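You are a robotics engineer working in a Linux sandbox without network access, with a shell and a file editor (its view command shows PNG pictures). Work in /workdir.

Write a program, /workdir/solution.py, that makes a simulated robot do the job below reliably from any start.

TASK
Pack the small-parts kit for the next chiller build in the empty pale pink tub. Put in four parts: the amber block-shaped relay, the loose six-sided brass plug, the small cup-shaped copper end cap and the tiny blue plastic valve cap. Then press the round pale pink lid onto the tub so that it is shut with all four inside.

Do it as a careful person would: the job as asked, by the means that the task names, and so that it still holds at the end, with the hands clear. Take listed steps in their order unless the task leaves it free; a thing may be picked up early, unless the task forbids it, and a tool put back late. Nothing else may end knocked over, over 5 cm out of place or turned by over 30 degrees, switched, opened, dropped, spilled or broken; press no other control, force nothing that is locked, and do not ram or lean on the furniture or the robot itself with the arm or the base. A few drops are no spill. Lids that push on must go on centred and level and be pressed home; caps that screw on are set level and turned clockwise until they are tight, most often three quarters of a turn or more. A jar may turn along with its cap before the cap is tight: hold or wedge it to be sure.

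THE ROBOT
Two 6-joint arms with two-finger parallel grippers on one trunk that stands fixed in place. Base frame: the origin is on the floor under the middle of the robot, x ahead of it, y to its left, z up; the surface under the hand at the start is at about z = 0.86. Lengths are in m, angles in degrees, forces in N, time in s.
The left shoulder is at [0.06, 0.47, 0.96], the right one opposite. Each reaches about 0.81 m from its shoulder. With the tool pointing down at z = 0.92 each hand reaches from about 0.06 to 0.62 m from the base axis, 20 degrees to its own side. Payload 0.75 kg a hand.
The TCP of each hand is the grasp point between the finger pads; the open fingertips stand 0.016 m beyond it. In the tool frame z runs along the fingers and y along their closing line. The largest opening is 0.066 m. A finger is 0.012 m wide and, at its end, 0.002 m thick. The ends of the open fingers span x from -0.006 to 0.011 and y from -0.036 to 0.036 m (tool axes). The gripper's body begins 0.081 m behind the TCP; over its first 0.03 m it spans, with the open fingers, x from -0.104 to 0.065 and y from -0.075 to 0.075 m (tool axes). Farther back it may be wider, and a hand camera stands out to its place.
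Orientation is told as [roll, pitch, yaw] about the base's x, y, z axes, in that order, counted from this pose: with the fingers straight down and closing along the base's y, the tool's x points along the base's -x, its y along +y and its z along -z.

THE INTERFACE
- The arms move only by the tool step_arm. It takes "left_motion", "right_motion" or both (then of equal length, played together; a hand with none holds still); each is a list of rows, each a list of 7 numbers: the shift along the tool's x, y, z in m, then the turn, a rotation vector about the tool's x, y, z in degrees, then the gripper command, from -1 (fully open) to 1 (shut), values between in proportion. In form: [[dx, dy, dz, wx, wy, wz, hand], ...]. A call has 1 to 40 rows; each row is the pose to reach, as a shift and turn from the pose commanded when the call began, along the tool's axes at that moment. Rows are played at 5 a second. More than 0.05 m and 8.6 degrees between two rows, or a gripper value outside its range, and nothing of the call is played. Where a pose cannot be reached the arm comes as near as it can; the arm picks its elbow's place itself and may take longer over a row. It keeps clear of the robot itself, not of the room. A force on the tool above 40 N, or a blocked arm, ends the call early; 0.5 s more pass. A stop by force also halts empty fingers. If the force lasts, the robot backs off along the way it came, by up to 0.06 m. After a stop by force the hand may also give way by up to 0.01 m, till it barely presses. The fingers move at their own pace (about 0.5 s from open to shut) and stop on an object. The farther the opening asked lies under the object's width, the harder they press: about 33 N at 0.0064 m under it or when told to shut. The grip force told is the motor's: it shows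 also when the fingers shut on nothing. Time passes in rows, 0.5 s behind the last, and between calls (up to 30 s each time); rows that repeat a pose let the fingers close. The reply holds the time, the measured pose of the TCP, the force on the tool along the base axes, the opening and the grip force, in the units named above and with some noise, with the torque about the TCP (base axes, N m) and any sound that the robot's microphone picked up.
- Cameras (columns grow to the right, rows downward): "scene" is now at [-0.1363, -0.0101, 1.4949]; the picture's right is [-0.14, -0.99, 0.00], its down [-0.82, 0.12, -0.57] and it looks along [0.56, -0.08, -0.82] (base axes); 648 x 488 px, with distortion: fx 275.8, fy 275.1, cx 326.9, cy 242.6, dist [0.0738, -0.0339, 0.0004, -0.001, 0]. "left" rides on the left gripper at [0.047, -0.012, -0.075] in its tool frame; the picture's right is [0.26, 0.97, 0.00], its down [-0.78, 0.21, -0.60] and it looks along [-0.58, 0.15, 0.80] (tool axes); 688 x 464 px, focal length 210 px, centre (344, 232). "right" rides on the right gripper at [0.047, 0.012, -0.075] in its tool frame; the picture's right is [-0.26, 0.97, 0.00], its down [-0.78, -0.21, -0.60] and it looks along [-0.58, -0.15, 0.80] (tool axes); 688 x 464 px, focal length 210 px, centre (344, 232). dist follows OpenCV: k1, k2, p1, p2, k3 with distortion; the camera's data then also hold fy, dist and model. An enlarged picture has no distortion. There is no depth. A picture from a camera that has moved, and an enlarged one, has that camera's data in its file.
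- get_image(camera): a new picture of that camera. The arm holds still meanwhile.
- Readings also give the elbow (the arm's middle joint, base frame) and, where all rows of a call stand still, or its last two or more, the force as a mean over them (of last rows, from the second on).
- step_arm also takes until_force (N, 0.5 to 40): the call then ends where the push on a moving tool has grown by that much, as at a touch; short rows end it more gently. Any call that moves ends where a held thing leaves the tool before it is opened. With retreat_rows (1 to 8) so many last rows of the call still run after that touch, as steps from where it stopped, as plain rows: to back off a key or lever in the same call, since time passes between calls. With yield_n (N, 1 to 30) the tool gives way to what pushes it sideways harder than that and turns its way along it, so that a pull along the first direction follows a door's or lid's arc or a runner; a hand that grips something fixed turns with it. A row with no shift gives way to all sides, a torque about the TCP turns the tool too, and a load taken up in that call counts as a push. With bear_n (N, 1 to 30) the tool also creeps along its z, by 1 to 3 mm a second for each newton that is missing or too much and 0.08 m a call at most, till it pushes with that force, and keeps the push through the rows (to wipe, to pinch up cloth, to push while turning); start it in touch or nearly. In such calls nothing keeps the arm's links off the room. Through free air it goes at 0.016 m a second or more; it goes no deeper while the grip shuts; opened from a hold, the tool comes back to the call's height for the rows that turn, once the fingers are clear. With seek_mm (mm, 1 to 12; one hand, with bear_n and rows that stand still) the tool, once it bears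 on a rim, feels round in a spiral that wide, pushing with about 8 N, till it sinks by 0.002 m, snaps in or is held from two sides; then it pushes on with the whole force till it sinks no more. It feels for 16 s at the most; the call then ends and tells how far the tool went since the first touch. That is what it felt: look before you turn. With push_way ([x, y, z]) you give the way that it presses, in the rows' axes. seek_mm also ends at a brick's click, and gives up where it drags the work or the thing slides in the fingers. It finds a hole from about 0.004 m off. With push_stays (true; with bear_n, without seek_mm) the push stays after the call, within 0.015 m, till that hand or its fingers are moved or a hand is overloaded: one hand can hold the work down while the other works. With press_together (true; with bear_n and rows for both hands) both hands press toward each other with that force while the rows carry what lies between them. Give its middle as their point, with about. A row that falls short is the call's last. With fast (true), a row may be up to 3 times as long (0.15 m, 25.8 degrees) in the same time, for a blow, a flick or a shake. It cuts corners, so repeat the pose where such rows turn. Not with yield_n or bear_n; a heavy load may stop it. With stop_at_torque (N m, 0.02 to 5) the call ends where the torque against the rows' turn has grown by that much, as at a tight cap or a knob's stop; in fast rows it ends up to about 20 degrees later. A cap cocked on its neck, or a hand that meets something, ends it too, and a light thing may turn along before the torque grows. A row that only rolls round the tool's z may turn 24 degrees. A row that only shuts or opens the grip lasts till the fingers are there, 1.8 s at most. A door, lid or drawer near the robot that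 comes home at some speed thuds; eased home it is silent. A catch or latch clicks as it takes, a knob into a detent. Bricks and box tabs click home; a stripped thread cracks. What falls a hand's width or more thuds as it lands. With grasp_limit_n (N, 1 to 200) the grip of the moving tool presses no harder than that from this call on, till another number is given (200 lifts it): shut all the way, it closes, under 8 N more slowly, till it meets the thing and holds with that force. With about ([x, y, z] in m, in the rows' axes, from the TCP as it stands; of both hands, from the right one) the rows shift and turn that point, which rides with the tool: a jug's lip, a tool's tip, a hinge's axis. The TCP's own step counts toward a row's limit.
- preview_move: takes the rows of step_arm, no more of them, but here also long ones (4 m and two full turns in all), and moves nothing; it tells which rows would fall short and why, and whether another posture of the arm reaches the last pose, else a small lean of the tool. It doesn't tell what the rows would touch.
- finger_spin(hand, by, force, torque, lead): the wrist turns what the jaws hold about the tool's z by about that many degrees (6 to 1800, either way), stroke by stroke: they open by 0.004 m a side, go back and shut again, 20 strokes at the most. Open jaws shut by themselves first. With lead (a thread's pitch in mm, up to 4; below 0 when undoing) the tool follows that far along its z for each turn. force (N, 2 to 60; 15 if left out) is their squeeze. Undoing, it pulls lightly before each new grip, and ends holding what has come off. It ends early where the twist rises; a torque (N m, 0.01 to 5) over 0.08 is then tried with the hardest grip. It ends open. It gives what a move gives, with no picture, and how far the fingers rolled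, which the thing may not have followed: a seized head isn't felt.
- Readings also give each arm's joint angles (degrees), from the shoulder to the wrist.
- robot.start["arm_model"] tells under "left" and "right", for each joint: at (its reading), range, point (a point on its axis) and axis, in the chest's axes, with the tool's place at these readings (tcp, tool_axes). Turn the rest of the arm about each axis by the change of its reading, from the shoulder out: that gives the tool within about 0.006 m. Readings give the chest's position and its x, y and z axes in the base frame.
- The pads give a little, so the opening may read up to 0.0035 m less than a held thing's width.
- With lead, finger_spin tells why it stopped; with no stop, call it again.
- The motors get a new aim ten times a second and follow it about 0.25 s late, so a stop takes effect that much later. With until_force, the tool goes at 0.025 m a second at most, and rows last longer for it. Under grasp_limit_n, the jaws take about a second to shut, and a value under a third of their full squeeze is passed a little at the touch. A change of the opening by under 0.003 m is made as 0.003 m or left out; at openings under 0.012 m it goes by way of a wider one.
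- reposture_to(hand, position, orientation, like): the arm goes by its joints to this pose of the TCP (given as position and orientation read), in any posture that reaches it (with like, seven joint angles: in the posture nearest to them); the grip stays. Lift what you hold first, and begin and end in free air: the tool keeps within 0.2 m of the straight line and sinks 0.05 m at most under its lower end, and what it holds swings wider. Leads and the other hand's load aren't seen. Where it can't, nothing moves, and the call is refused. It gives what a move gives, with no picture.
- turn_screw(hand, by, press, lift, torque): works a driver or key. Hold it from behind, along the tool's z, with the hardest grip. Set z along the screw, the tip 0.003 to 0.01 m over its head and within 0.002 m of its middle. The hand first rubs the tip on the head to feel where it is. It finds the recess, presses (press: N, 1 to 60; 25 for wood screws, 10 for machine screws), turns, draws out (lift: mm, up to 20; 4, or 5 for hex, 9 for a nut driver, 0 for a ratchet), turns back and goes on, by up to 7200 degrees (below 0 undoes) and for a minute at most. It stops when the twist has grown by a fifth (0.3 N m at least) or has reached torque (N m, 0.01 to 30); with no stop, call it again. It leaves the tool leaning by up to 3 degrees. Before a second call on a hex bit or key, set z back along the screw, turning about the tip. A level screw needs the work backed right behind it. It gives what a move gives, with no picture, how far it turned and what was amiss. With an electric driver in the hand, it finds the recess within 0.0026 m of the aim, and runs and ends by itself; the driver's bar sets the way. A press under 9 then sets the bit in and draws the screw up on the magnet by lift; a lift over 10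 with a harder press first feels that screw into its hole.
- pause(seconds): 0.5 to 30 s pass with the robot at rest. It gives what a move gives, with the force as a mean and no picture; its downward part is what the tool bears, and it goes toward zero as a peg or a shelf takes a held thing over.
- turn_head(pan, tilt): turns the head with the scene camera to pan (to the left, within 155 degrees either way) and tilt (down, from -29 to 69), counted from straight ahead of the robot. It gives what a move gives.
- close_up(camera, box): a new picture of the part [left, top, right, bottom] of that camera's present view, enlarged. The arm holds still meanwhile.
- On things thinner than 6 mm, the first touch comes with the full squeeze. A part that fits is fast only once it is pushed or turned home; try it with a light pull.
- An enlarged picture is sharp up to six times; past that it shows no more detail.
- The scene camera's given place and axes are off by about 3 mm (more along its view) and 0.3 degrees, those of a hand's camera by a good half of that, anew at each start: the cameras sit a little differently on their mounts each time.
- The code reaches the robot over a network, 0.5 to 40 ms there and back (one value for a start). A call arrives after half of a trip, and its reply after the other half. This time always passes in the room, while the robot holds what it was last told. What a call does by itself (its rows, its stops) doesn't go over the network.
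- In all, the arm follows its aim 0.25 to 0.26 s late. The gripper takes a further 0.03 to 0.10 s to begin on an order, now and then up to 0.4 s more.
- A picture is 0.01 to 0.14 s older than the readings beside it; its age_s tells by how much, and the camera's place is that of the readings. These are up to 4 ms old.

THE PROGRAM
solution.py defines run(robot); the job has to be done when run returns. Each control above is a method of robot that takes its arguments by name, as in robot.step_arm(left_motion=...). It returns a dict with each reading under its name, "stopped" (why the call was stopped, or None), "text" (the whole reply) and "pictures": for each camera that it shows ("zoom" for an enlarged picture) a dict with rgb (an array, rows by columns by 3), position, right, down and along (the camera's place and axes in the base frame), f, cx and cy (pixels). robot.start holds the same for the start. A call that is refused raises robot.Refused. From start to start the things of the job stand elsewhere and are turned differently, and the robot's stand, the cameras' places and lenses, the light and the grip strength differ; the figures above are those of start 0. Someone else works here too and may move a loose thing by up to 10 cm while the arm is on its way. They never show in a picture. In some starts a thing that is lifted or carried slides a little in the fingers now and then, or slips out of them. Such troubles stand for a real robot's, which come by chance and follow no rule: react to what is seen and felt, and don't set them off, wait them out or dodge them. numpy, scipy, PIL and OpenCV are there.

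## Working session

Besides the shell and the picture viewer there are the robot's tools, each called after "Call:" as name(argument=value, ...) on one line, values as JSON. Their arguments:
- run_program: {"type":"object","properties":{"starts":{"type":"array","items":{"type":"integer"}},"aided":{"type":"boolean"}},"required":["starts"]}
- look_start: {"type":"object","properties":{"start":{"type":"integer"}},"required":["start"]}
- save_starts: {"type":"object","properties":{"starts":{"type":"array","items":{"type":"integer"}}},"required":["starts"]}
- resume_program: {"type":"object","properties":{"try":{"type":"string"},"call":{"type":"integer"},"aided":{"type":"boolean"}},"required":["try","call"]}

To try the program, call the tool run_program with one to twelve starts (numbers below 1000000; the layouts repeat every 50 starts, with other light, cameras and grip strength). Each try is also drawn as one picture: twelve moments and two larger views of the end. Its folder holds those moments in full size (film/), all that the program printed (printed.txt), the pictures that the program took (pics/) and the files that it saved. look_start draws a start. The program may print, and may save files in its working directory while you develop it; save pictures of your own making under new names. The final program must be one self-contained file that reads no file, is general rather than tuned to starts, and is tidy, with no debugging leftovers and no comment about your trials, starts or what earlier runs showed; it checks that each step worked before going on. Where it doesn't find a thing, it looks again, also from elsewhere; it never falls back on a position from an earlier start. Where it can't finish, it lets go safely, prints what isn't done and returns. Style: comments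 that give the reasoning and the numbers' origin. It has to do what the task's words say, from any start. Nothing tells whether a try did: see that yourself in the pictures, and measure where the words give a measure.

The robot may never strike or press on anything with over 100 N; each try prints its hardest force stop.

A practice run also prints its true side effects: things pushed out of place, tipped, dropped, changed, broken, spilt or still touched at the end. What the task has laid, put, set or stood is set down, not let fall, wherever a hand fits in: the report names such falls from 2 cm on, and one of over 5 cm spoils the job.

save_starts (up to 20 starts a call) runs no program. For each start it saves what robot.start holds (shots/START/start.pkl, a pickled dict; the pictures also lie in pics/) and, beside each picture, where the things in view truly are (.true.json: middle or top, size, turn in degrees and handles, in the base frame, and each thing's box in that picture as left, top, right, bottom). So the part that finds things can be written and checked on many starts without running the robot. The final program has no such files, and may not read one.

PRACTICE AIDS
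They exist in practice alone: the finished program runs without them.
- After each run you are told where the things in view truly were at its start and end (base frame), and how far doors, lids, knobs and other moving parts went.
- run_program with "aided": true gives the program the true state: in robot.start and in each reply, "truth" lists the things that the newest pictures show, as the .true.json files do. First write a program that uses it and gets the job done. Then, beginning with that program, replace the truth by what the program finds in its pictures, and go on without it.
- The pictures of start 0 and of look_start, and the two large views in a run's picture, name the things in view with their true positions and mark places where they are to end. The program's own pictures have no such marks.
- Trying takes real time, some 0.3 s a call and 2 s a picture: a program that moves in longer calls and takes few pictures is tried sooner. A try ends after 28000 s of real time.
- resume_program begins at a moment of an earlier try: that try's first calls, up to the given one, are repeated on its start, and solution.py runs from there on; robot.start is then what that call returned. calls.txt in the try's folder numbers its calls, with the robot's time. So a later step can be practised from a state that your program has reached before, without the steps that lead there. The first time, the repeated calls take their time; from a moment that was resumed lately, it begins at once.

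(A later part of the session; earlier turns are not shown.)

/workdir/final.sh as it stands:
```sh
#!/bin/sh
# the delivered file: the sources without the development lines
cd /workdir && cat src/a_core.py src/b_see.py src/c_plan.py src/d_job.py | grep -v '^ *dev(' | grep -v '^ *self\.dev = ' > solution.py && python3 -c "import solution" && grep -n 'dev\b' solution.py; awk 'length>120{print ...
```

```bash
cd /workdir; cat src/d_job.py | sed -n 420,670p
```

```text
            raise Mishap("the fingertips have ridden up the lid's side")
        for arm in arms:  # from here on the hands' heights count from the lid, so that it is carried level
            arm.error[2] -= 1000 * (arm.pose.p[2] - z - 0.002)
        start = self.lid_in_hands()[0]
        for height in np.linspace(lid.p[2], CARRY, 2 + int((CARRY - lid.p[2]) / 0.03))[1:]:
            self.carry(at(start, height))

    def let_go(self):
        """End the squeeze and draw the hands apart."""
        for arm in self.rig.arms:
            arm.force, arm.opening = np.zeros(3), LID_OPENING + 0.004
        self.rig.move({arm: arm.pose.shifted([0, 0.02 * arm.sign, 0]) for arm in self.rig.arms}, 0.008, learn=False)

    def lay_down(self):
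        """Lay the held lid where it can be clasped again, or else back where it was."""
        spot = (self.plan.places_for_lid(self.lid_from) + [self.lid_from])[0]
        self.carry(at(self.lid_in_hands()[0], CARRY))
        self.carry(at(spot, CARRY))
        self.carry(spot - 0.003 * UP, free=False)
        self.let_go()
        self.lid.pose = level(spot, BENCH)

    def tub_below(self):
        """The tub's pose, from what the carried lid leaves in view of it."""
        under = self.lid_in_hands()[0]
        picture = self.view(at(self.tub.middle, BENCH + 0.06), 0.2)
        sighting = picture.find(self.tub, UPRIGHT, self.tub.middle, 0.13, level(under, under[2]).place(self.lid.shape))
        dev("seen", self.tub, sighting)
        if sighting.score < 0.25:  # its foot and sides are about 0.4 of the outline
            raise Mishap("the tub is not to be seen under the lid")
        return sighting.pose

    def seat_lid(self):
        """Get the lid's skirt over the rim, which it fits more closely than the hands can aim.

        The lid is tipped, comes down with its low edge 7 mm outside the rim, and is drawn across till that edge
        hooks the rim and takes the tub along. It is then centred, and is lowered level. If it stays on top of the
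        rim, the same is done from another side.
        """
        for way in map(compass, (0, 180, 90, 270)):
            for _ in range(4):
                self.tub.pose = self.tub_below()
                if not self.plan.both_reach(self.tub.middle, 0.0):
                    raise Mishap("the tub is out of reach of both hands")
                if apart(self.tub.middle, self.lid_in_hands()[0]) < 0.004:
                    break
                self.carry(at(self.tub.middle, CARRY))
            else:
                raise Mishap("the tub does not stay under the lid")
            # 8 degrees lower the edge by 8 mm, the skirt's depth.
            rim, tipped = at(self.tub.middle, RIM), spin(8 * np.cross(way, UP))
            self.carry(rim - 0.007 * way + 0.014 * UP, 0.005, tipped)
            self.carry(rim - 0.007 * way + 0.008 * UP, 0.003, tipped)
            for along, up, R in ((-0.007, 0.002, tipped), (0.008, 0.002, tipped),
                                 (0.008, -0.004, np.eye(3)), (0.007, -0.010, np.eye(3))):
                self.carry(rim + along * way + up * UP, 0.003, R, free=False)
            if self.snapped() or self.lid_in_hands()[0][2] < RIM - 0.003:
                self.tub.pose, self.lid_on, self.seated = level(self.lid_in_hands()[0], BENCH), True, True
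                self.jog_lid()
                return
            self.carry(at(self.lid_in_hands()[0], CARRY), 0.005)
        raise Mishap("the lid does not drop over the rim")

    def jog_lid(self):
        """Let the lid go and nudge it from either side, so that a skirt that still rests on the rim drops."""
        held = {arm: arm.pose for arm in self.rig.arms}
        self.let_go()
        for arm, push in zip(self.rig.arms, (0.004, 0.002)):
            for out in (-push, 0.02):
                self.rig.move({arm: held[arm].shifted([0, out * arm.sign, -0.001])}, 0.006, learn=False)
            dev("jog", arm.side)

    def put_lid_on(self):
        """One step with the lid: bring the tub or the lid within reach of both hands, or carry the lid over."""
        plan = self.plan

        def ready(margin):
            return plan.both_reach(self.tub.middle, margin) and (
                plan.can_clasp(self.lid.middle, 0.0) or plan.push_of_lid())

        way = ready(0.005)
        if not way:
            self.move_tub(ready)
        elif not plan.can_clasp(self.lid.middle, 0.0):
            self.push_lid(*way)
        else:
            self.hands_beside(self.lid.pose)
            self.spot(self.rig.left, self.lid)
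            self.rig.move(clasp(self.rig.arms, self.lid.pose.shifted(0.06 * UP), LID_REACH + 0.03), 0.02)
            for arm in self.rig.arms:
                self.spot(arm, self.lid)
            self.touch_bench(clasp(self.rig.arms, self.lid.pose, LID_REACH + 0.02))
            self.pick_up_lid(self.lid.pose, 0.004)
            self.seat_lid()

    def snapped(self):
        """The snap is the only sure sign: a lid that lies loose is just 2 mm higher than one that is shut."""
        return "snap" in self.rig.heard

    def covered(self, picture):
        """Whether the tub's mouth shows the lit top of the lid; the shaded inside has half the bench's brightness."""
        u, v = picture.pixel_index(at(self.tub.middle, RIM) + ring(0.015, 0))
        return picture.masks["pink"][v, u].mean() > 0.8 and np.median(picture.light[v, u]) > -0.35

    def check_lid(self):
        """See that the lid is on the tub and where they stand; return how well they match a shut tub."""
        picture = self.view(self.tub.middle, 0.2)
        sighting = picture.find(self.shut_tub, UPRIGHT, self.tub.middle, 0.13)
        dev("seen", self.shut_tub, sighting)
        # A lid that lies askew spoils the fit, so then only a clear move of the tub is believed.
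        if sighting.score > 0.3 and (self.seated or apart(sighting.middle, self.tub.middle) > 0.012):
            self.tub.pose = sighting.pose
        self.lid_on = self.covered(picture)
        if not self.lid_on:
            raise Mishap("the lid is not on the tub")
        return sighting.score

    def press_lid(self):
        """Press the lid level, with four fingertips round its middle, harder and harder till it snaps."""
        rig = self.rig
        for arm in rig.arms:
            arm.opening = 0.04
        top = at(self.tub.middle, SEAT + LID_HEIGHT + TIP_DROP)
        # The tips land well inside the rim; so near together, the hands have to lean apart more.
        tips = {arm: Pose(top + [0, 0.042 * arm.sign, 0], leaning(-90 * arm.sign, 40)) for arm in rig.arms}
        clear = {arm: pose.shifted([0, 0.015 * arm.sign, 0.04]) for arm, pose in tips.items()}
        self.rise(rig.arms)
        rig.move(clear)
        match = self.check_lid()
        if apart(top, self.tub.middle) > 0.006:
            self.seated = match > 0.6  # the tub has been moved, or else the lid lies askew
            raise Mishap("the lid is not under the fingers")
        rig.move({arm: pose.shifted(0.012 * UP) for arm, pose in tips.items()}, 0.01)
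        rig.move({arm: pose.shifted(-0.004 * UP) for arm, pose in tips.items()}, 0.004, learn=False)
        # A push fit takes 45 N at most. Twice 29 is more, and each hand stays under its stop at 40.
        for force in (7, 12, 17, 22, 26, 29):
            if not self.snapped():
                for arm in rig.arms:
                    arm.force = -force * UP
                rig.move({arm: arm.pose for arm in rig.arms}, learn=False, relax=False)
                dev("press", force, [_tl(a.pose) for a in rig.arms], rig.reply["left_wrist_force"], rig.reply["right_wrist_force"])
        for arm in rig.arms:
            arm.force = np.zeros(3)
        rig.move(clear, 0.01, learn=False)

    def reseat_lid(self):
        """Lift a lid that lies on the tub but is not centred, and seat it again."""
        lid = level(self.tub.middle, RIM - 0.003)  # with one side sunk in, it lies about halfway to its seat
        self.hands_beside(lid)
        for arm in self.rig.arms:
            self.sight(arm)
        self.rig.settle(clasp(self.rig.arms, lid.shifted(-0.001 * UP), LID_REACH + 0.04))
        self.pick_up_lid(lid, 0.0)
        self.lid_on = apart(self.tub_below().p, self.tub.middle) > 0.01  # a tub that has come along seems farther
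        if self.lid_on:
            self.carry(lid.p - 0.003 * UP, 0.004, free=False)
            self.let_go()
        else:
            self.seat_lid()

    def shut(self):
        """One step with the lid on the tub. True once it has snapped and is still seen there, with the hands clear."""
        if self.snapped():
            self.park()
        self.check_lid()
        if self.snapped():
            return True
        if not self.seated:
            self.reseat_lid()
        self.press_lid()
        self.seated = self.snapped()
        if not self.seated:
            raise Mishap("the lid has not snapped shut")
        return False

    # ---- the whole

    def step(self):
        """Do what comes next as things stand; True when the job is done."""
        if self.plan.bench is None:
            self.survey()
        if not self.lid_on:
            self.review()
        if self.lid_on:
            return self.shut()
        if len(self.packed) < len(self.parts):
            self.pack()
        else:
            self.rig.heard = ""
            self.put_lid_on()
        return False

    def recover(self):
        """After a mishap: lay the lid down, keep a part that is still held, and back out along the fingers."""
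        if self.lid_is_held():
            self.lay_down()
        for arm in self.rig.arms:
            arm.force = np.zeros(3)
            if self.holding and arm is self.holding.arm and arm.width < EMPTY:
                self.holding.part.pose, self.holding = None, None
            if arm.opening == 0 and not self.holding:
                self.rig.jaws(arm, 0.03)
            if arm.pose.p[2] < TRAVEL - 0.015:
                inside = self.tub.pose and apart(arm.pose.p, self.tub.middle) < 0.04
                back = RIM + 0.05 - arm.pose.p[2] if inside else NEAR
                self.rig.move({arm: arm.within_reach(arm.pose.backed(back))}, 0.015, learn=False)
        self.park()
        for arm in self.rig.arms:
            self.rig.resync(arm)

    def leave_off(self):
        """Set down what is held, take the hands clear, and say what is not done."""
        try:
            self.recover()
            if self.holding:
                self.set_down()
            self.park()
        except Exception as fault:
            print("Could not clear the hands:", fault)
        left = [f"the {part.name} is not in the tub" for part in self.parts if part not in self.packed]
        print("Not done:", "; ".join(left + ["the lid is not known to be shut"]))

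    def work(self):
        """Step on till the job is done, for up to three times the steps that it takes, and through ten troubles."""
        troubled = False
        for _ in range(50):
            try:
                if troubled:
                    self.recover()
                    troubled = False
                if self.step():
                    print("The four parts are in the tub and its lid is shut.")
                    return
            except Exception as fault:  # a mishap, a refused call or a useless picture: none may strand the hands
                print("Trouble:", fault)
                troubled = True
                self.plan.troubles += 1
                if self.plan.troubles > 10:
                    break
        self.leave_off()


def run(robot):
    Job(robot).work()
```

```bash
cd /workdir; cat src/a_core.py
```

```text
"""Packs the four small parts into the pale pink tub and presses its lid on.

The work goes round one loop: look over the bench, choose a step from what is seen, do it, check it.

* Things are picked out by their colour, and told apart and located by the outline of their known shape.
* A hand lies millimetres and degrees from where it is read, too much for parts of 2 cm. So the scene camera maps
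  the specks of the bench top, and each hand's camera finds its own place on that map. Things and hands are then
  known in one frame, whatever the scene camera's own error is.
* Each part is lowered into the tub before it is let go, and counts as packed once it is seen there.
* The lid is wider than a gripper opens. Both hands carry it between their fingertips, hook it over the rim and
  press it until it snaps. Tub and lid are first brought to where both hands reach.

Lengths are in m, angles in degrees and forces in N, in the base frame, unless a comment says otherwise.
"""
from collections import namedtuple
from contextlib import suppress
from itertools import product

import cv2
import numpy as np
from scipy.optimize import least_squares
from scipy.spatial.transform import Rotation

BENCH = 0.86  # height of the bench top, from the robot's description
JAW = 0.066  # the grippers' largest opening, likewise
UP = np.array([0.0, 0.0, 1.0])


class Mishap(Exception):
    """A step went wrong and may be tried again."""


# ---------------------------------------------------------------------------------------------------- geometry

def turn(axes, angles):
    """Rotation matrix of Euler angles."""
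    return Rotation.from_euler(axes, angles, degrees=True).as_matrix()


def spin(vector):
    """Rotation matrix of a rotation vector."""
    return Rotation.from_rotvec(vector, degrees=True).as_matrix()


def spin_of(matrix):
    """Rotation vector of a rotation matrix."""
    return Rotation.from_matrix(matrix).as_rotvec(degrees=True)


def compass(angle):
    """Level unit vector, counted from the base's x to the left."""
    return np.array([np.cos(np.radians(angle)), np.sin(np.radians(angle)), 0.0])


def bearing(vector):
    """The angle of a vector, counted as compass does."""
    return np.degrees(np.arctan2(vector[1], vector[0]))


def at(point, z):
    """The point at height z straight over or under the given one."""
    return np.array([point[0], point[1], z])


def apart(a, b):
    """Level distance between two points."""
    return np.hypot(a[0] - b[0], a[1] - b[1])


class Pose:
    """Place p and axes R (columns) of a tool, camera or thing."""

    def __init__(self, p, R):
        self.p, self.R = np.array(p, float), R

    def shifted(self, by):
        return Pose(self.p + by, self.R)

    def at_height(self, z):
        return Pose(at(self.p, z), self.R)

    def backed(self, by):
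        """Drawn back along its own z, which for a tool is along the fingers."""
        return self.shifted(-by * self.R[:, 2])

    def place(self, points):
        """From its own frame into the base frame."""
        return np.asarray(points) @ self.R.T + self.p

    def local(self, points):
        """From the base frame into its own."""
        return (np.asarray(points) - self.p) @ self.R


def level(point, z):
    """An unturned pose at height z."""
    return Pose(at(point, z), np.eye(3))


def leaning(heading, tilt):
    """Tool axes with the fingers leaning by tilt from straight down toward heading, and closing across it."""
    return turn("ZY", [heading, 180.0 - tilt])


def tilt_of(pose):
    """The tilt of a tool, counted as leaning does."""
    return -np.degrees(np.arcsin(pose.R[2, 0]))


# ---------------------------------------------------------------------------------------------------- the arms

class Arm:
    """One arm: what it reaches, how its soft joints trail, and how far the hand is from where it is read.

    Joint angles q are those of waist, shoulder, elbow, forearm roll, wrist bend and tool roll.
    """

    # Shoulder to elbow to wrist to TCP, from the joints' points in robot.start["arm_model"].
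    UPPER, FORE, HAND = 0.3058, 0.300, 0.200
    # N m a degree, measured: a joint's torque over the angle by which it then stands off its aim.
    STIFFNESS = np.array([3.0, 4.6, 5.0, 0.9, 2.6, 0.7])

    def __init__(self, side):
        self.side = side
        self.sign = 1 if side == "left" else -1
        self.shoulder = np.array([0.06, 0.47 * self.sign, 0.96])  # from the robot's description
        self.read = self.aim = None  # the pose last read, and the one last commanded
        self.width = self.opening = JAW  # the same for the fingers
        self.error = np.zeros(6)  # true less read: the TCP's place in mm, then the last three joints
        self.force = np.zeros(3)  # the push that the hand is to keep up while it moves
        self.learnt = np.zeros((2, 6))  # additions to lags()
        self.wanted = self.way = None  # where the last move was to end, and which way each joint came

    @property
    def pose(self):
        """Where the hand truly is."""
        return self.corrected(self.read, self.error)

    def corrected(self, pose, error):
        # The turn is put down to the wrist's joints, so that it stays right when the hand rolls.
        return Pose(pose.p + error[:3] / 1000, self.forward(self.joints(pose) + np.r_[0, 0, 0, error[3:]]).R)

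    def as_read(self, pose):
        """What the readings will say when the hand is truly at this pose."""
        read = self.corrected(pose, -self.error)
        return Pose(read.p, pose.R @ self.corrected(read, self.error).R.T @ read.R)

    def heading(self, point):
        return bearing(point - self.shoulder)

    def stretch(self, pose):
        """Distance from the shoulder to the wrist; the straight arm has 0.606."""
        return np.linalg.norm(pose.p - self.HAND * pose.R[:, 2] - self.shoulder)

    def strain(self, pose):
        """Cost of a pose: infinite out of reach, and rising where the elbow is nearly straight."""
        pose = self.as_read(pose)
        q, stretch = self.joints(pose), self.stretch(pose)
        # Some degrees inside the arm model's ranges (70, 126, 175), for corrections. Near a straight wrist, or
        # with the forearm rolled past the side, a small step of the tool would swing the joints far.
        if stretch > 0.592 or q[1] > 67 or abs(q[3]) > 100 or not 14 < q[4] < 121 or abs(q[5]) > 166:
            return np.inf
        return 20 * max(stretch - 0.57, 0)

    def swing(self, pose):
        """The largest turn of a wrist joint on the way to this pose."""
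        return abs(self.joints(self.as_read(pose)) - self.joints(self.read))[3:].max()

    def within_reach(self, pose):
        """The pose, drawn in toward the shoulder at the same height if it is too far out."""
        wrist = self.as_read(pose).backed(self.HAND).p - self.shoulder
        excess = np.hypot(*wrist[:2]) - np.sqrt(0.585 ** 2 - wrist[2] ** 2)
        return pose.shifted(-max(excess, 0) * compass(bearing(wrist)))

    def joints(self, pose):
        """Joint angles for a pose, with the elbow up."""
        wrist = pose.p - self.HAND * pose.R[:, 2] - self.shoulder
        a, b = self.UPPER, self.FORE
        d = min(np.linalg.norm(wrist), a + b - 0.002)
        elbow = np.degrees(np.arccos((d * d - a * a - b * b) / (2 * a * b)))
        lift = np.degrees(np.arctan2(np.hypot(*wrist[:2]), wrist[2])
                          - np.arccos((d * d + a * a - b * b) / (2 * a * d)))
        waist = bearing(wrist)
        rest = turn("ZY", [waist, lift + elbow]).T @ pose.R
        return np.r_[waist, lift, elbow, Rotation.from_matrix(rest).as_euler("ZYZ", degrees=True)]

    def forward(self, q):
        """The pose for joint angles."""
        upper, fore = turn("ZY", q[:2]), turn("ZY", [q[0], q[1] + q[2]])
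        R = fore @ turn("ZYZ", q[3:])
        return Pose(self.shoulder + self.UPPER * upper[:, 2] + self.FORE * fore[:, 2] + self.HAND * R[:, 2], R)

    def lags(self, q):
        """By how much each joint's aim has to lead it to turn it backward (first row) or forward (second).

        Measured as aim less reading at rest. The band between the rows is the joint's friction; shoulder and
        elbow also bear the arm's weight, the shoulder the more the farther out the wrist is.
        """
        out = self.UPPER * np.sin(np.radians(q[1])) + self.FORE * np.sin(np.radians(q[1] + q[2]))
        return np.array([[-0.12, -0.3 - 5.0 * out, -0.65, -0.15, -0.45, -0.15],
                         [0.12, 0.0, 0.0, 0.15, 0.15, 0.15]]) + self.learnt

    def aim_for(self, q, way):
        """The pose to command so that joints that turn this way (-1, 0, 1 each) stand at q and exert the force."""
        back, forth = self.lags(q)
        lead = (back * (1 - way) + forth * (1 + way)) / 2
        if self.force.any():
            levers = np.array([self.forward(q + d).p - self.forward(q).p for d in 0.01 * np.eye(6)]) / np.radians(0.01)
            lead += levers @ self.force / self.STIFFNESS
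        return self.forward(q + lead)

    def plan(self, goal, steps, relax):
        """Poses to command for a straight move of the TCP to goal.

        The first takes up the friction, and the last is repeated since the arm follows late. With relax the aims
        then go to the middle of the friction band, where no joint strains on.
        """
        start, goal = self.read, self.as_read(goal)
        q0, q1 = self.joints(start), self.joints(goal)
        aims, q, self.way = [], q0, np.zeros(6)
        for t in np.arange(1, steps + 1) / steps:
            before = q
            q = self.joints(Pose(start.p + t * (goal.p - start.p), self.forward(q0 + t * (q1 - q0)).R))
            self.way = np.where(abs(q - before) > 0.03, np.sign(q - before), self.way)
            if not aims:
                aims.append(self.aim_for(before, self.way))
            aims.append(self.aim_for(q, self.way))
        self.wanted = q
        return aims + [aims[-1]] + [self.aim_for(q, 0 * self.way)] * relax

    def learn(self):
        """Friction differs with load and posture: take over most of what a free move missed, within bounds."""
        miss = np.clip(self.wanted - self.joints(self.read), -1, 1)
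        self.learnt += 0.6 * miss * np.array([self.way <= 0, self.way >= 0])
        self.learnt = np.clip(self.learnt, -1.2, 1.2)


class Rig:
    """Moves the arms to true poses in the base frame, by way of the robot's relative rows."""

    def __init__(self, robot):
        self.robot = robot
        self.left, self.right = self.arms = Arm("left"), Arm("right")
        self.reply, self.heard = None, ""
        self.note(robot.start)
        for arm in self.arms:
            self.resync(arm)

    def note(self, reply):
        """Take in a reply's readings and sounds."""
        if "left_position" in reply:
            self.reply = reply
            self.heard += str(reply.get("heard", ""))
            for arm in self.arms:
                R = turn("xyz", reply[arm.side + "_orientation"]) @ leaning(0, 0)
                arm.read = Pose(reply[arm.side + "_position"], R)
                arm.width = reply[arm.side + "_width"]
        return reply

    def resync(self, arm):
        """Rows count from the commanded pose, which no reply tells: make it known by commanding the pose read."""
        reply, arm.aim = self.reply, arm.read
        with suppress(self.robot.Refused):  # the two then stay some millimetres apart, which learn() makes up for
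            self.note(self.robot.reposture_to(
                hand=arm.side, position=reply[arm.side + "_position"],
                orientation=reply[arm.side + "_orientation"], like=reply[arm.side + "_joint angles"]))

    def play(self, aims, **options):
        """Command each arm's list of poses, in step_arm's limits: 0.05 m and 8.6 degrees a row, 40 rows a call."""
        rows = {arm: [] for arm in aims}
        last = {arm: arm.aim for arm in aims}
        for poses in zip(*aims.values()):
            legs = {arm: (pose.p - last[arm].p, spin_of(pose.R @ last[arm].R.T)) for arm, pose in zip(aims, poses)}
            parts = 1 + int(max(max(np.linalg.norm(d) / 0.048, np.linalg.norm(w) / 8.3) for d, w in legs.values()))
            for arm, (d, w) in legs.items():
                rows[arm] += [Pose(last[arm].p + d * t, spin(w * t) @ last[arm].R)
                              for t in np.arange(1, parts + 1) / parts]
            last = dict(zip(aims, poses))
        for first in range(0, max(map(len, rows.values())), 40):
            motion = {}
            for arm in aims:
                grip = 1 - 2 * arm.opening / JAW
                batch = rows[arm][first:first + 40]
                motion[arm.side + "_motion"] = [
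                    [*map(float, arm.aim.local(pose.p)), *map(float, spin_of(arm.aim.R.T @ pose.R)), float(grip)]
                    for pose in batch]
                arm.aim = batch[-1]
            stopped = self.note(self.robot.step_arm(**motion, **options))["stopped"]
            if stopped:  # by force, or since a held thing has slipped out; the robot then aims where it stands
                for arm in aims:
                    arm.aim = arm.read
                raise Mishap(stopped)

    def move(self, goals, step=0.03, learn=True, relax=True):
        """Move the arms together to their goals, by step a row. Moves that may touch something must not learn."""
        for tries_left in (2, 1, 0):
            # 230 degrees count as a metre, so that a usual step turns a joint by less than a row may.
            way = max(max(np.linalg.norm(goal.p - arm.pose.p), arm.swing(goal) / 230) for arm, goal in goals.items())
            steps = max(int(np.ceil(way / step)), 1)
            try:
                self.play({arm: arm.plan(goal, steps, relax) for arm, goal in goals.items()})
                break
            except Mishap as stop:
                # Along a nearly straight arm the joints' friction alone can read as 40 N, with nothing touched.
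                if not (tries_left and "force" in str(stop) and any(arm.stretch(arm.read) > 0.575 for arm in goals)):
                    raise
        if learn:
            for arm in goals:
                arm.learn()

    def settle(self, goals, within=0.0015, step=0.02):
        """Move, and correct up to three times, till the hands are as near to their goals as friction allows."""
        for _ in range(4):
            goals = {arm: goal for arm, goal in goals.items()
                     if np.linalg.norm(goal.p - arm.pose.p) > within
                     or np.linalg.norm(spin_of(goal.R @ arm.pose.R.T)) > 1.5}
            if goals:
                self.move(goals, step)

    def jaws(self, arm, opening, **options):
        """Open or shut the fingers on the spot; four rows cover their delay and travel."""
        arm.opening = opening
        self.play({arm: [arm.aim] * 4}, **options)
```

```bash
cd /workdir; sh final.sh; cat src/b_see.py
```

```text
 1547 10344 81521 solution.py


# ---------------------------------------------------------------------------------------------------- the things

def ring(radius, z, count=32):
    """Points of a level circle."""
    return np.array([at(radius * compass(a), z) for a in np.arange(count) * 360 / count])


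def oblong(x, y, z):
    """Points of a level rectangle of these half sides, with corners rounded by 2 mm."""
    corners = [(x - 0.002, y), (x, y - 0.002)]
    return np.array([[i * a, j * b, z] for a, b in corners for i in (1, -1) for j in (1, -1)])


AROUND = ring(1, 0, 48)[:, :2]  # the directions in which outlines are compared
UPRIGHT = (0, 0)


class Thing:
    """A thing's colour and convex shape, and where it is known to be (pose is None while that is unknown).

    hold tells how far under its top an upright part is gripped. rests are the ways that it may lie on the bench,
    as turns about its x and y: a part that has slipped need not land upright.
    """

    def __init__(self, name, colour, layers, hold=None, rests=(UPRIGHT,)):
        self.name, self.colour, self.hold, self.rests = name, colour, hold, rests
        self.shape = np.vstack(layers)
        self.round, self.big = len(layers[0]) > 8, np.ptp(self.shape, axis=0).max() > 0.04
        # The score that a sighting needs. The smaller a shape, the more easily clutter resembles it.
        self.sure = 0.4 if colour == "pink" else 0.5 if self.big else 0.6
        self.pose, self.rest = None, UPRIGHT
        self.rivals = []  # other readings of the same outline, until a second view decides

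    def resting(self, x, y, yaw=0.0, rest=UPRIGHT):
        """Its pose when it lies on the bench in this way."""
        R = turn("xyz", [*rest, 0 if self.round and rest[0] != 90 else yaw])
        return Pose([x, y, BENCH - min((self.shape @ R[2]).min(), 0)], R)

    @property
    def points(self):
        return self.pose.place(self.shape)

    @property
    def middle(self):
        return (self.points.min(0) + self.points.max(0)) / 2

    @property
    def top(self):
        return self.points[:, 2].max()

    def width(self, toward):
        return np.ptp(self.points @ compass(toward))

    def gaps(self, points):
        """How far each point is beside or above it."""
        sideways = points[..., :2] @ AROUND[::2].T - (self.points[:, :2] @ AROUND[::2].T).max(0)
        return np.maximum(sideways.max(-1), points[..., 2] - self.top)


# Here and below, the things' sizes are as measured on them.
TUB_RADIUS, TUB_FOOT, TUB_HEIGHT, LID_RADIUS, LID_HEIGHT = 0.053, 0.048, 0.094, 0.056, 0.012
BORE, TAPER = 0.0495, (TUB_RADIUS - TUB_FOOT) / TUB_HEIGHT  # inner radius at the rim, and the wall's slope
RIM, FLOOR = BENCH + TUB_HEIGHT, BENCH + 0.004
SEAT = RIM - 0.0075  # the shut lid's lower edge


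def things_of_the_job():
    """Tub, lid, both together, and the parts in the task's order."""
    ways = (UPRIGHT, (90, 0), (180, 0))
    return (
        Thing("tub", "pink", [ring(TUB_FOOT, 0, 72), ring(TUB_RADIUS, TUB_HEIGHT, 72)]),
        Thing("lid", "pink", [ring(LID_RADIUS, 0, 72), ring(LID_RADIUS, LID_HEIGHT, 72)]),
        Thing("shut tub", "pink", [ring(TUB_FOOT, 0, 72), ring(LID_RADIUS, SEAT - BENCH, 72),
                                   ring(LID_RADIUS, SEAT - BENCH + LID_HEIGHT, 72)]),
        Thing("relay", "yellow", [oblong(0.0165, 0.0135, 0.004), oblong(0.0170, 0.0140, 0.039),
                                  oblong(0.0155, 0.0125, 0.043)], 0.010, (UPRIGHT, (90, 0), (0, 90))),
        Thing("brass plug", "yellow", [ring(0.0129, 0.001), ring(0.0129, 0.0075), ring(0.0086, 0.021)], 0.003, ways),
        Thing("copper end cap", "orange", [ring(0.0106, 0.001), ring(0.0118, 0.022)], 0.008, ways[:2]),
        Thing("blue valve cap", "blue", [ring(0.010, 0.001), ring(0.010, 0.011), ring(0.0086, 0.019)], 0.006, ways))


# ---------------------------------------------------------------------------------------------------- seeing

Sighting = namedtuple("Sighting", "score pose rest middle")


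def merit(sighting):
    """A small part has much the same outline whichever way it lies, and upright is the likeliest."""
    return sighting.score + 0.15 * (sighting.rest == UPRIGHT and sighting.score > 0)


class Picture:
    """A picture without distortion, with its camera and a mask for each colour that matters."""

    def __init__(self, shot):
        self.rgb, self.f = shot["rgb"], shot["f"]
        self.centre = np.array([shot["cx"], shot["cy"]]) - 0.5
        self.eye = Pose(shot["position"], np.column_stack([shot["right"], shot["down"], shot["along"]]))
        # In logarithms, brightness and colour cast are mere offsets. The pale bench top serves as the white.
        red, green, blue = cv2.split(np.log(cv2.GaussianBlur(self.rgb.astype(np.float32), (0, 0), 1.0) + 8))
        a, b = red - green, green - blue
        x, y, _ = self.spot(np.indices(a.shape[::-1]).T, BENCH).T
        middle = ((abs(x - 0.5) < 0.24) & (abs(y) < 0.5)).T
        pale = (middle if middle.mean() > 0.05 else True) & (abs(a) < 0.25) & (abs(b) < 0.25)
        pale &= green > np.percentile(green[pale], 80) - 0.5
        # Tub and lid are pale too and may fill much of the view; the bench is the least pink of what is pale.
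        bench = pale & (abs(a - b - np.percentile((a - b)[pale], 25)) < 0.04)
        a, b, self.light = (c - np.median(c[bench]) for c in (a, b, green))
        hue, depth = np.degrees(np.arctan2(b, a)) % 360, np.hypot(a, b)
        self.bare = (abs(self.light) < 0.5) & (abs(a - b) < 0.05) & (depth < 0.1)
        # The limits lie round the things' measured colours. Amber and brass share the hues from 66 to 81, yellow
        # plastic begins at 87, and copper is paler where it shines. Dark and large is a finger or an arm.
        self.masks = {"yellow": (depth > 0.17) & (depth < 1) & (hue > 55) & (hue < 86) & (self.light > -1.2),
                      "orange": (depth > np.where(self.light > -0.15, 0.13, 0.22)) & (hue > 15) & (hue < 58),
                      "blue": (depth > 0.28) & (hue > 215) & (hue < 262),
                      "pink": (a - b > 0.065) & (hue > 265) & (depth < 0.35) & (self.light > -1.2),
                      "dark": (self.light < -0.9) & (depth < 0.3)}
        for colour, mask in self.masks.items():
            side = 9 if colour == "dark" else 3
            self.masks[colour] = cv2.morphologyEx(mask.astype(np.uint8), cv2.MORPH_OPEN, np.ones((side, side)))
        _, labels, stats, _ = cv2.connectedComponentsWithStats(self.masks["dark"])
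        self.masks["dark"] &= stats[labels, cv2.CC_STAT_AREA] > 4000

    def pixels(self, points, eye=None):
        """Where points show in the picture."""
        local = (eye or self.eye).local(points)
        return self.centre + self.f * local[..., :2] / np.maximum(local[..., 2:], 1e-3)

    def pixel_index(self, points):
        """The same as columns and rows inside the picture."""
        return np.clip(self.pixels(points), 0, np.array(self.light.shape[::-1]) - 1).round().astype(int).T

    def spot(self, pixel, z):
        """Where a pixel's line of sight comes down to height z."""
        ray = (pixel - self.centre) / self.f @ self.eye.R.T[:2] + self.eye.R[:, 2]
        return self.eye.p + ray * (z - self.eye.p[2]) / np.minimum(ray[..., 2:], -1e-3)

    def pixel_size(self, point):
        return max(self.eye.local(point)[2], 0.02) / self.f

    def spans(self, points):
        """How far the outline of these points reaches in each direction of AROUND."""
        return (self.pixels(points) @ AROUND.T).max(0)

    def silhouette(self, points, grown):
        """Mask of a convex shape with a margin round it."""
        mask, points = np.zeros(self.light.shape, np.uint8), points[self.eye.local(points)[:, 2] > 0.01]
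        if len(points):
            hull = cv2.convexHull(self.pixels(points).round().astype(np.int32))
            cv2.fillConvexPoly(mask, hull, 1)
            cv2.polylines(mask, [hull], True, 1, 1 + int(2 * grown / self.pixel_size(points.mean(0))))
        return mask

    def hides(self, front, thing):
        """Whether front may cover a good part of thing."""
        u, v = self.pixel_index(thing.middle)
        return self.silhouette(front.points, 0.015)[v, u]

    def outlines(self, mask, thing):
        """Each blob's outline, alone and with its smaller neighbours, since a glint or a print can split a thing."""
        blobs = [blob[:, 0] for blob in cv2.findContours(mask, cv2.RETR_EXTERNAL, cv2.CHAIN_APPROX_NONE)[0]
                 if len(blob) > 15]
        for blob in blobs:
            yield blob
            span = 0.9 * np.ptp(thing.shape, axis=0).max() / self.pixel_size(self.spot(blob.mean(0), BENCH))
            pieces = [other for other in blobs if np.linalg.norm(other.mean(0) - blob.mean(0)) < span]
            if len(pieces) > 1 and len(blob) == max(map(len, pieces)):
                yield np.vstack(pieces)

    def find(self, thing, rest=UPRIGHT, near=None, within=0.0, behind=None):
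        """The best sighting of a thing that lies in this way, anywhere or only within a distance of near.

        behind is a shape that may stand in front of it. An outline says nothing where it meets that shape, the
        picture's border or something else that may hide the thing.
        """
        mask, hidden = self.masks[thing.colour], np.pad(self.masks["dark"][1:-1, 1:-1], 1, constant_values=1)
        if thing.colour != "pink":
            hidden |= cv2.erode(self.masks["pink"], np.ones((3, 3)))
        if thing.colour != "blue":
            hidden |= self.masks["blue"]
        cover = np.zeros_like(mask) if behind is None else self.silhouette(behind, 0.003)
        if near is not None:
            points = thing.resting(0, 0, 0, rest).place(thing.shape)
            cover |= 1 - self.silhouette(points + at(near - points.mean(0), 0), within + 0.005)
        mask, hidden = mask & ~cover, cv2.dilate(hidden | cover, np.ones((9, 9)))
        best, height = Sighting(0.0, None, rest, None), BENCH + thing.shape[:, 2].max() / 2
        for outline in self.outlines(mask, thing):
            middle = (outline.min(0) + outline.max(0)) / 2
            guess = self.spot(middle, height)
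            if not (0.15 < guess[0] < 0.8 and abs(guess[1]) < 0.5):  # off the bench in front of the robot
                continue
            if near is not None and apart(guess, near) > within + np.ptp(thing.shape[:, 0]):
                continue
            touch = outline[(outline @ AROUND.T).argmax(0)]
            # A contour runs through the middles of the outermost pixels; the edge is nearly half a pixel beyond.
            reach, free = (touch * AROUND).sum(1) + 0.4, hidden[touch[:, 1], touch[:, 0]] == 0
            spans = self.spans(thing.resting(*guess[:2]).place(thing.shape))
            if not 0.5 < reach.mean() / spans.mean() < 1.8:  # far too small or too large to be worth a fit
                continue
            guesses = [guess]
            if thing.colour == "pink" and abs(reach.mean() / spans.mean() - 1) > 0.08:
                # Tub and lid may run into one blob: also try the thing against each side of it.
                guesses += [self.spot(middle + (reach[k] - spans[k]) * AROUND[k], height) for k in range(0, 48, 8)]
            yaws = range(0, 360, 60) if 90 in rest else [0] if thing.round else [0, 60, 120]
            for guess, yaw in product(guesses, yaws):
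                start = guess - thing.resting(0, 0, yaw, rest).place(thing.shape).mean(0)
                sighting = self.fit(thing, rest, [*start[:2], yaw], reach, free)
                if sighting.score > best.score and (near is None or apart(sighting.middle, near) < within):
                    best = sighting
        return best

    def fit(self, thing, rest, v, reach, free):
        """Fit v = (x, y, yaw) to an outline's reach.

        The score is the share of directions in which shape and outline agree, less the share in which the shape
        stands out where nothing hides it.
        """
        size = self.pixel_size(at(v, BENCH + thing.shape[:, 2].max() / 2))
        slack = 0.0004 + 0.7 * size  # the shape's own error and the blur of an edge

        def gaps(v):
            gap = (self.spans(thing.resting(*v, rest).place(thing.shape)) - reach) * size / slack
            return np.where(free, gap, np.minimum(gap, 0))

        for scale in (3, 1):
            v = least_squares(gaps, v, loss="cauchy", f_scale=scale, x_scale=[1, 1, 3000], max_nfev=20).x
        # Pale pink on a pale bench has a less sure edge than the other colours.
        gap, pose = gaps(v) / (1.7 if thing.colour == "pink" else 1), thing.resting(*v, rest)
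        return Sighting(np.mean(free / (1 + gap ** 4)) - np.mean(gap > 2), pose, rest, pose.place(thing.shape).mean(0))


class BenchMap:
    """The bench top from above, as the scene camera shows it: its specks, and where nothing stands on it."""

    # Cells of about one enlarged pixel, over the 0.6 by 0.9 m that the hands work in.
    CELL, CORNER, SHAPE = 0.0006, np.array([0.15, -0.45, BENCH]), (1000, 1500)

    def __init__(self, pictures):
        self.marks, self.known = np.zeros((2, *self.SHAPE), np.float32)
        for picture in pictures:
            marks, known = self.specks(picture, picture.eye, self.CORNER, self.SHAPE)
            self.marks += marks
            self.known += known
        self.marks /= np.maximum(self.known, 1)
        self.eye = pictures[0].eye.p
        self.bare = cv2.morphologyEx((self.known > 0).astype(np.uint8), cv2.MORPH_CLOSE, np.ones((21, 21)))
        # The bench begins behind the last of the near rows that is mostly not bare. Its edge is no obstacle.
        front = np.flatnonzero(self.bare[:300, 250:-250].mean(1) < 0.5).max(initial=0)
        self.edge = self.CORNER[0] + self.CELL * front + 0.014  # with a margin for what is set down there
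        self.bare[:front + 50] = 1
        self.room = None

    def cells(self, points):
        cells = np.clip((points - self.CORNER)[..., :2] / self.CELL, 0, np.array(self.SHAPE) - 1).astype(np.int32)
        return cells[..., 0], cells[..., 1]

    def beyond(self, points):
        """Where the scene camera's lines of sight through these points meet the bench."""
        return self.eye + (points - self.eye) * (BENCH - self.eye[2]) / (points[..., 2:] - self.eye[2])

    def leave_out(self, things):
        """Clear the job's things, which will move, and stains under 1 cm across: the rest is to be kept clear of."""
        for thing in things:
            hull = cv2.convexHull(np.column_stack(self.cells(self.beyond(thing.points))[::-1]))
            cv2.polylines(cv2.fillConvexPoly(self.bare, hull, 1), [hull], True, 1, 30)
        _, labels, stats, _ = cv2.connectedComponentsWithStats(1 - self.bare)
        self.bare[stats[labels, cv2.CC_STAT_AREA] * self.CELL ** 2 < 0.01 ** 2] = 1
        self.room = self.CELL * cv2.distanceTransform(self.bare, cv2.DIST_L2, 3)

    def gaps(self, points):
        """Room round each point. With no depth to go by, it is free if the bench under it or behind it is bare."""
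        return np.maximum(self.room[self.cells(points)], self.room[self.cells(self.beyond(points))])

    def specks(self, picture, eye, corner, shape):
        """A picture's bare bench on the map's cells, and where there is any.

        Only detail of 1 to 3 mm is kept, and cut off at 3 per cent, so that shadows and edges count for little.
        """
        lens = np.array([[picture.f, 0, picture.centre[0]], [0, picture.f, picture.centre[1]], [0, 0, 1]])
        warp = lens @ eye.R.T @ np.column_stack([[0, self.CELL, 0], [self.CELL, 0, 0], corner - eye.p])
        light, bare = (cv2.warpPerspective(layer, warp, shape[::-1], flags=cv2.INTER_LINEAR | cv2.WARP_INVERSE_MAP)
                       for layer in (picture.light, picture.bare.astype(np.float32)))
        known = cv2.erode((cv2.blur(bare, (5, 5)) > 0.6).astype(np.uint8), np.ones((11, 11))).astype(np.float32)
        fine, broad = (cv2.GaussianBlur(light * known, (0, 0), s) / (cv2.GaussianBlur(known, (0, 0), s) + 1e-6)
                       for s in (1.7, 5))
        return np.clip(fine - broad, -0.03, 0.03) * known, known

    def place(self, picture, eye, before):
        """The arm's error with which a hand's picture lies on the map, or None if too little of it matches.

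        eye(error) gives the camera's pose for an error, and before is the error as last known.
        """
        start, half = eye(before), 25  # patches of 3 cm hold enough specks to match in one place only
        middle = ((start.p + 0.08 * start.R[:, 2] - self.CORNER) / self.CELL).astype(int)
        window = tuple(slice(max(c - 400, 0), max(c + 400, 200)) for c in middle[:2])
        corner, marks = self.CORNER + self.CELL * np.array([window[0].start, window[1].start, 0]), self.marks[window]
        x, y = (c + self.CELL * np.arange(n) for c, n in zip(corner - start.p, marks.shape))
        # Past 0.32 m a pixel of the hand's camera (210 px focal length) is coarser than the specks.
        near = (self.known[window] > 0) & (x[:, None] ** 2 + y ** 2 < 0.32 ** 2 - (start.p[2] - BENCH) ** 2)
        v = before
        for search in (55, 14, 6):  # in cells; the first covers the 6 degrees by which the hand may be off
            seen, known = self.specks(picture, eye(v), corner, marks.shape)
            share, edge = cv2.blur(known * near, (2 * half, 2 * half)), half + search
            starts, spots = [], []
            for i, j in product(*(range(edge, size - edge, half) for size in known.shape)):
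                if share[i, j] > 0.75:
                    match = cv2.matchTemplate(marks[i - edge:i + edge, j - edge:j + edge],
                                              seen[i - half:i + half, j - half:j + half], cv2.TM_CCOEFF_NORMED)
                    _, score, _, (dj, di) = cv2.minMaxLoc(match)
                    if score > 0.45:
                        starts.append(corner + self.CELL * np.array([i, j, 0]))
                        spots.append(starts[-1] + self.CELL * np.array([di - search, dj - search, 0]))
            if len(spots) < 10:
                return None
            pixels = picture.pixels(np.array(starts), eye(v))

            def misses(w):  # in pixels; a change of 2 mm or degrees weighs as one, to hold what the view leaves open
                return np.r_[(picture.pixels(np.array(spots), eye(w)) - pixels).ravel(), (w - before) / 2]

            for scale in (10, 4, 1) if search > 20 else (1,):
                fit = least_squares(misses, v, loss="cauchy", f_scale=scale)
                v = fit.x
        # Six unknowns: a dozen patches do not agree within 1.5 pixels by chance.
        agree = np.linalg.norm(fit.fun[:-6].reshape(-1, 2), axis=1) < 1.5
        self.dev = (v, len(agree), agree.sum())
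        return v if agree.sum() >= max(12, 0.35 * len(agree)) else None
```

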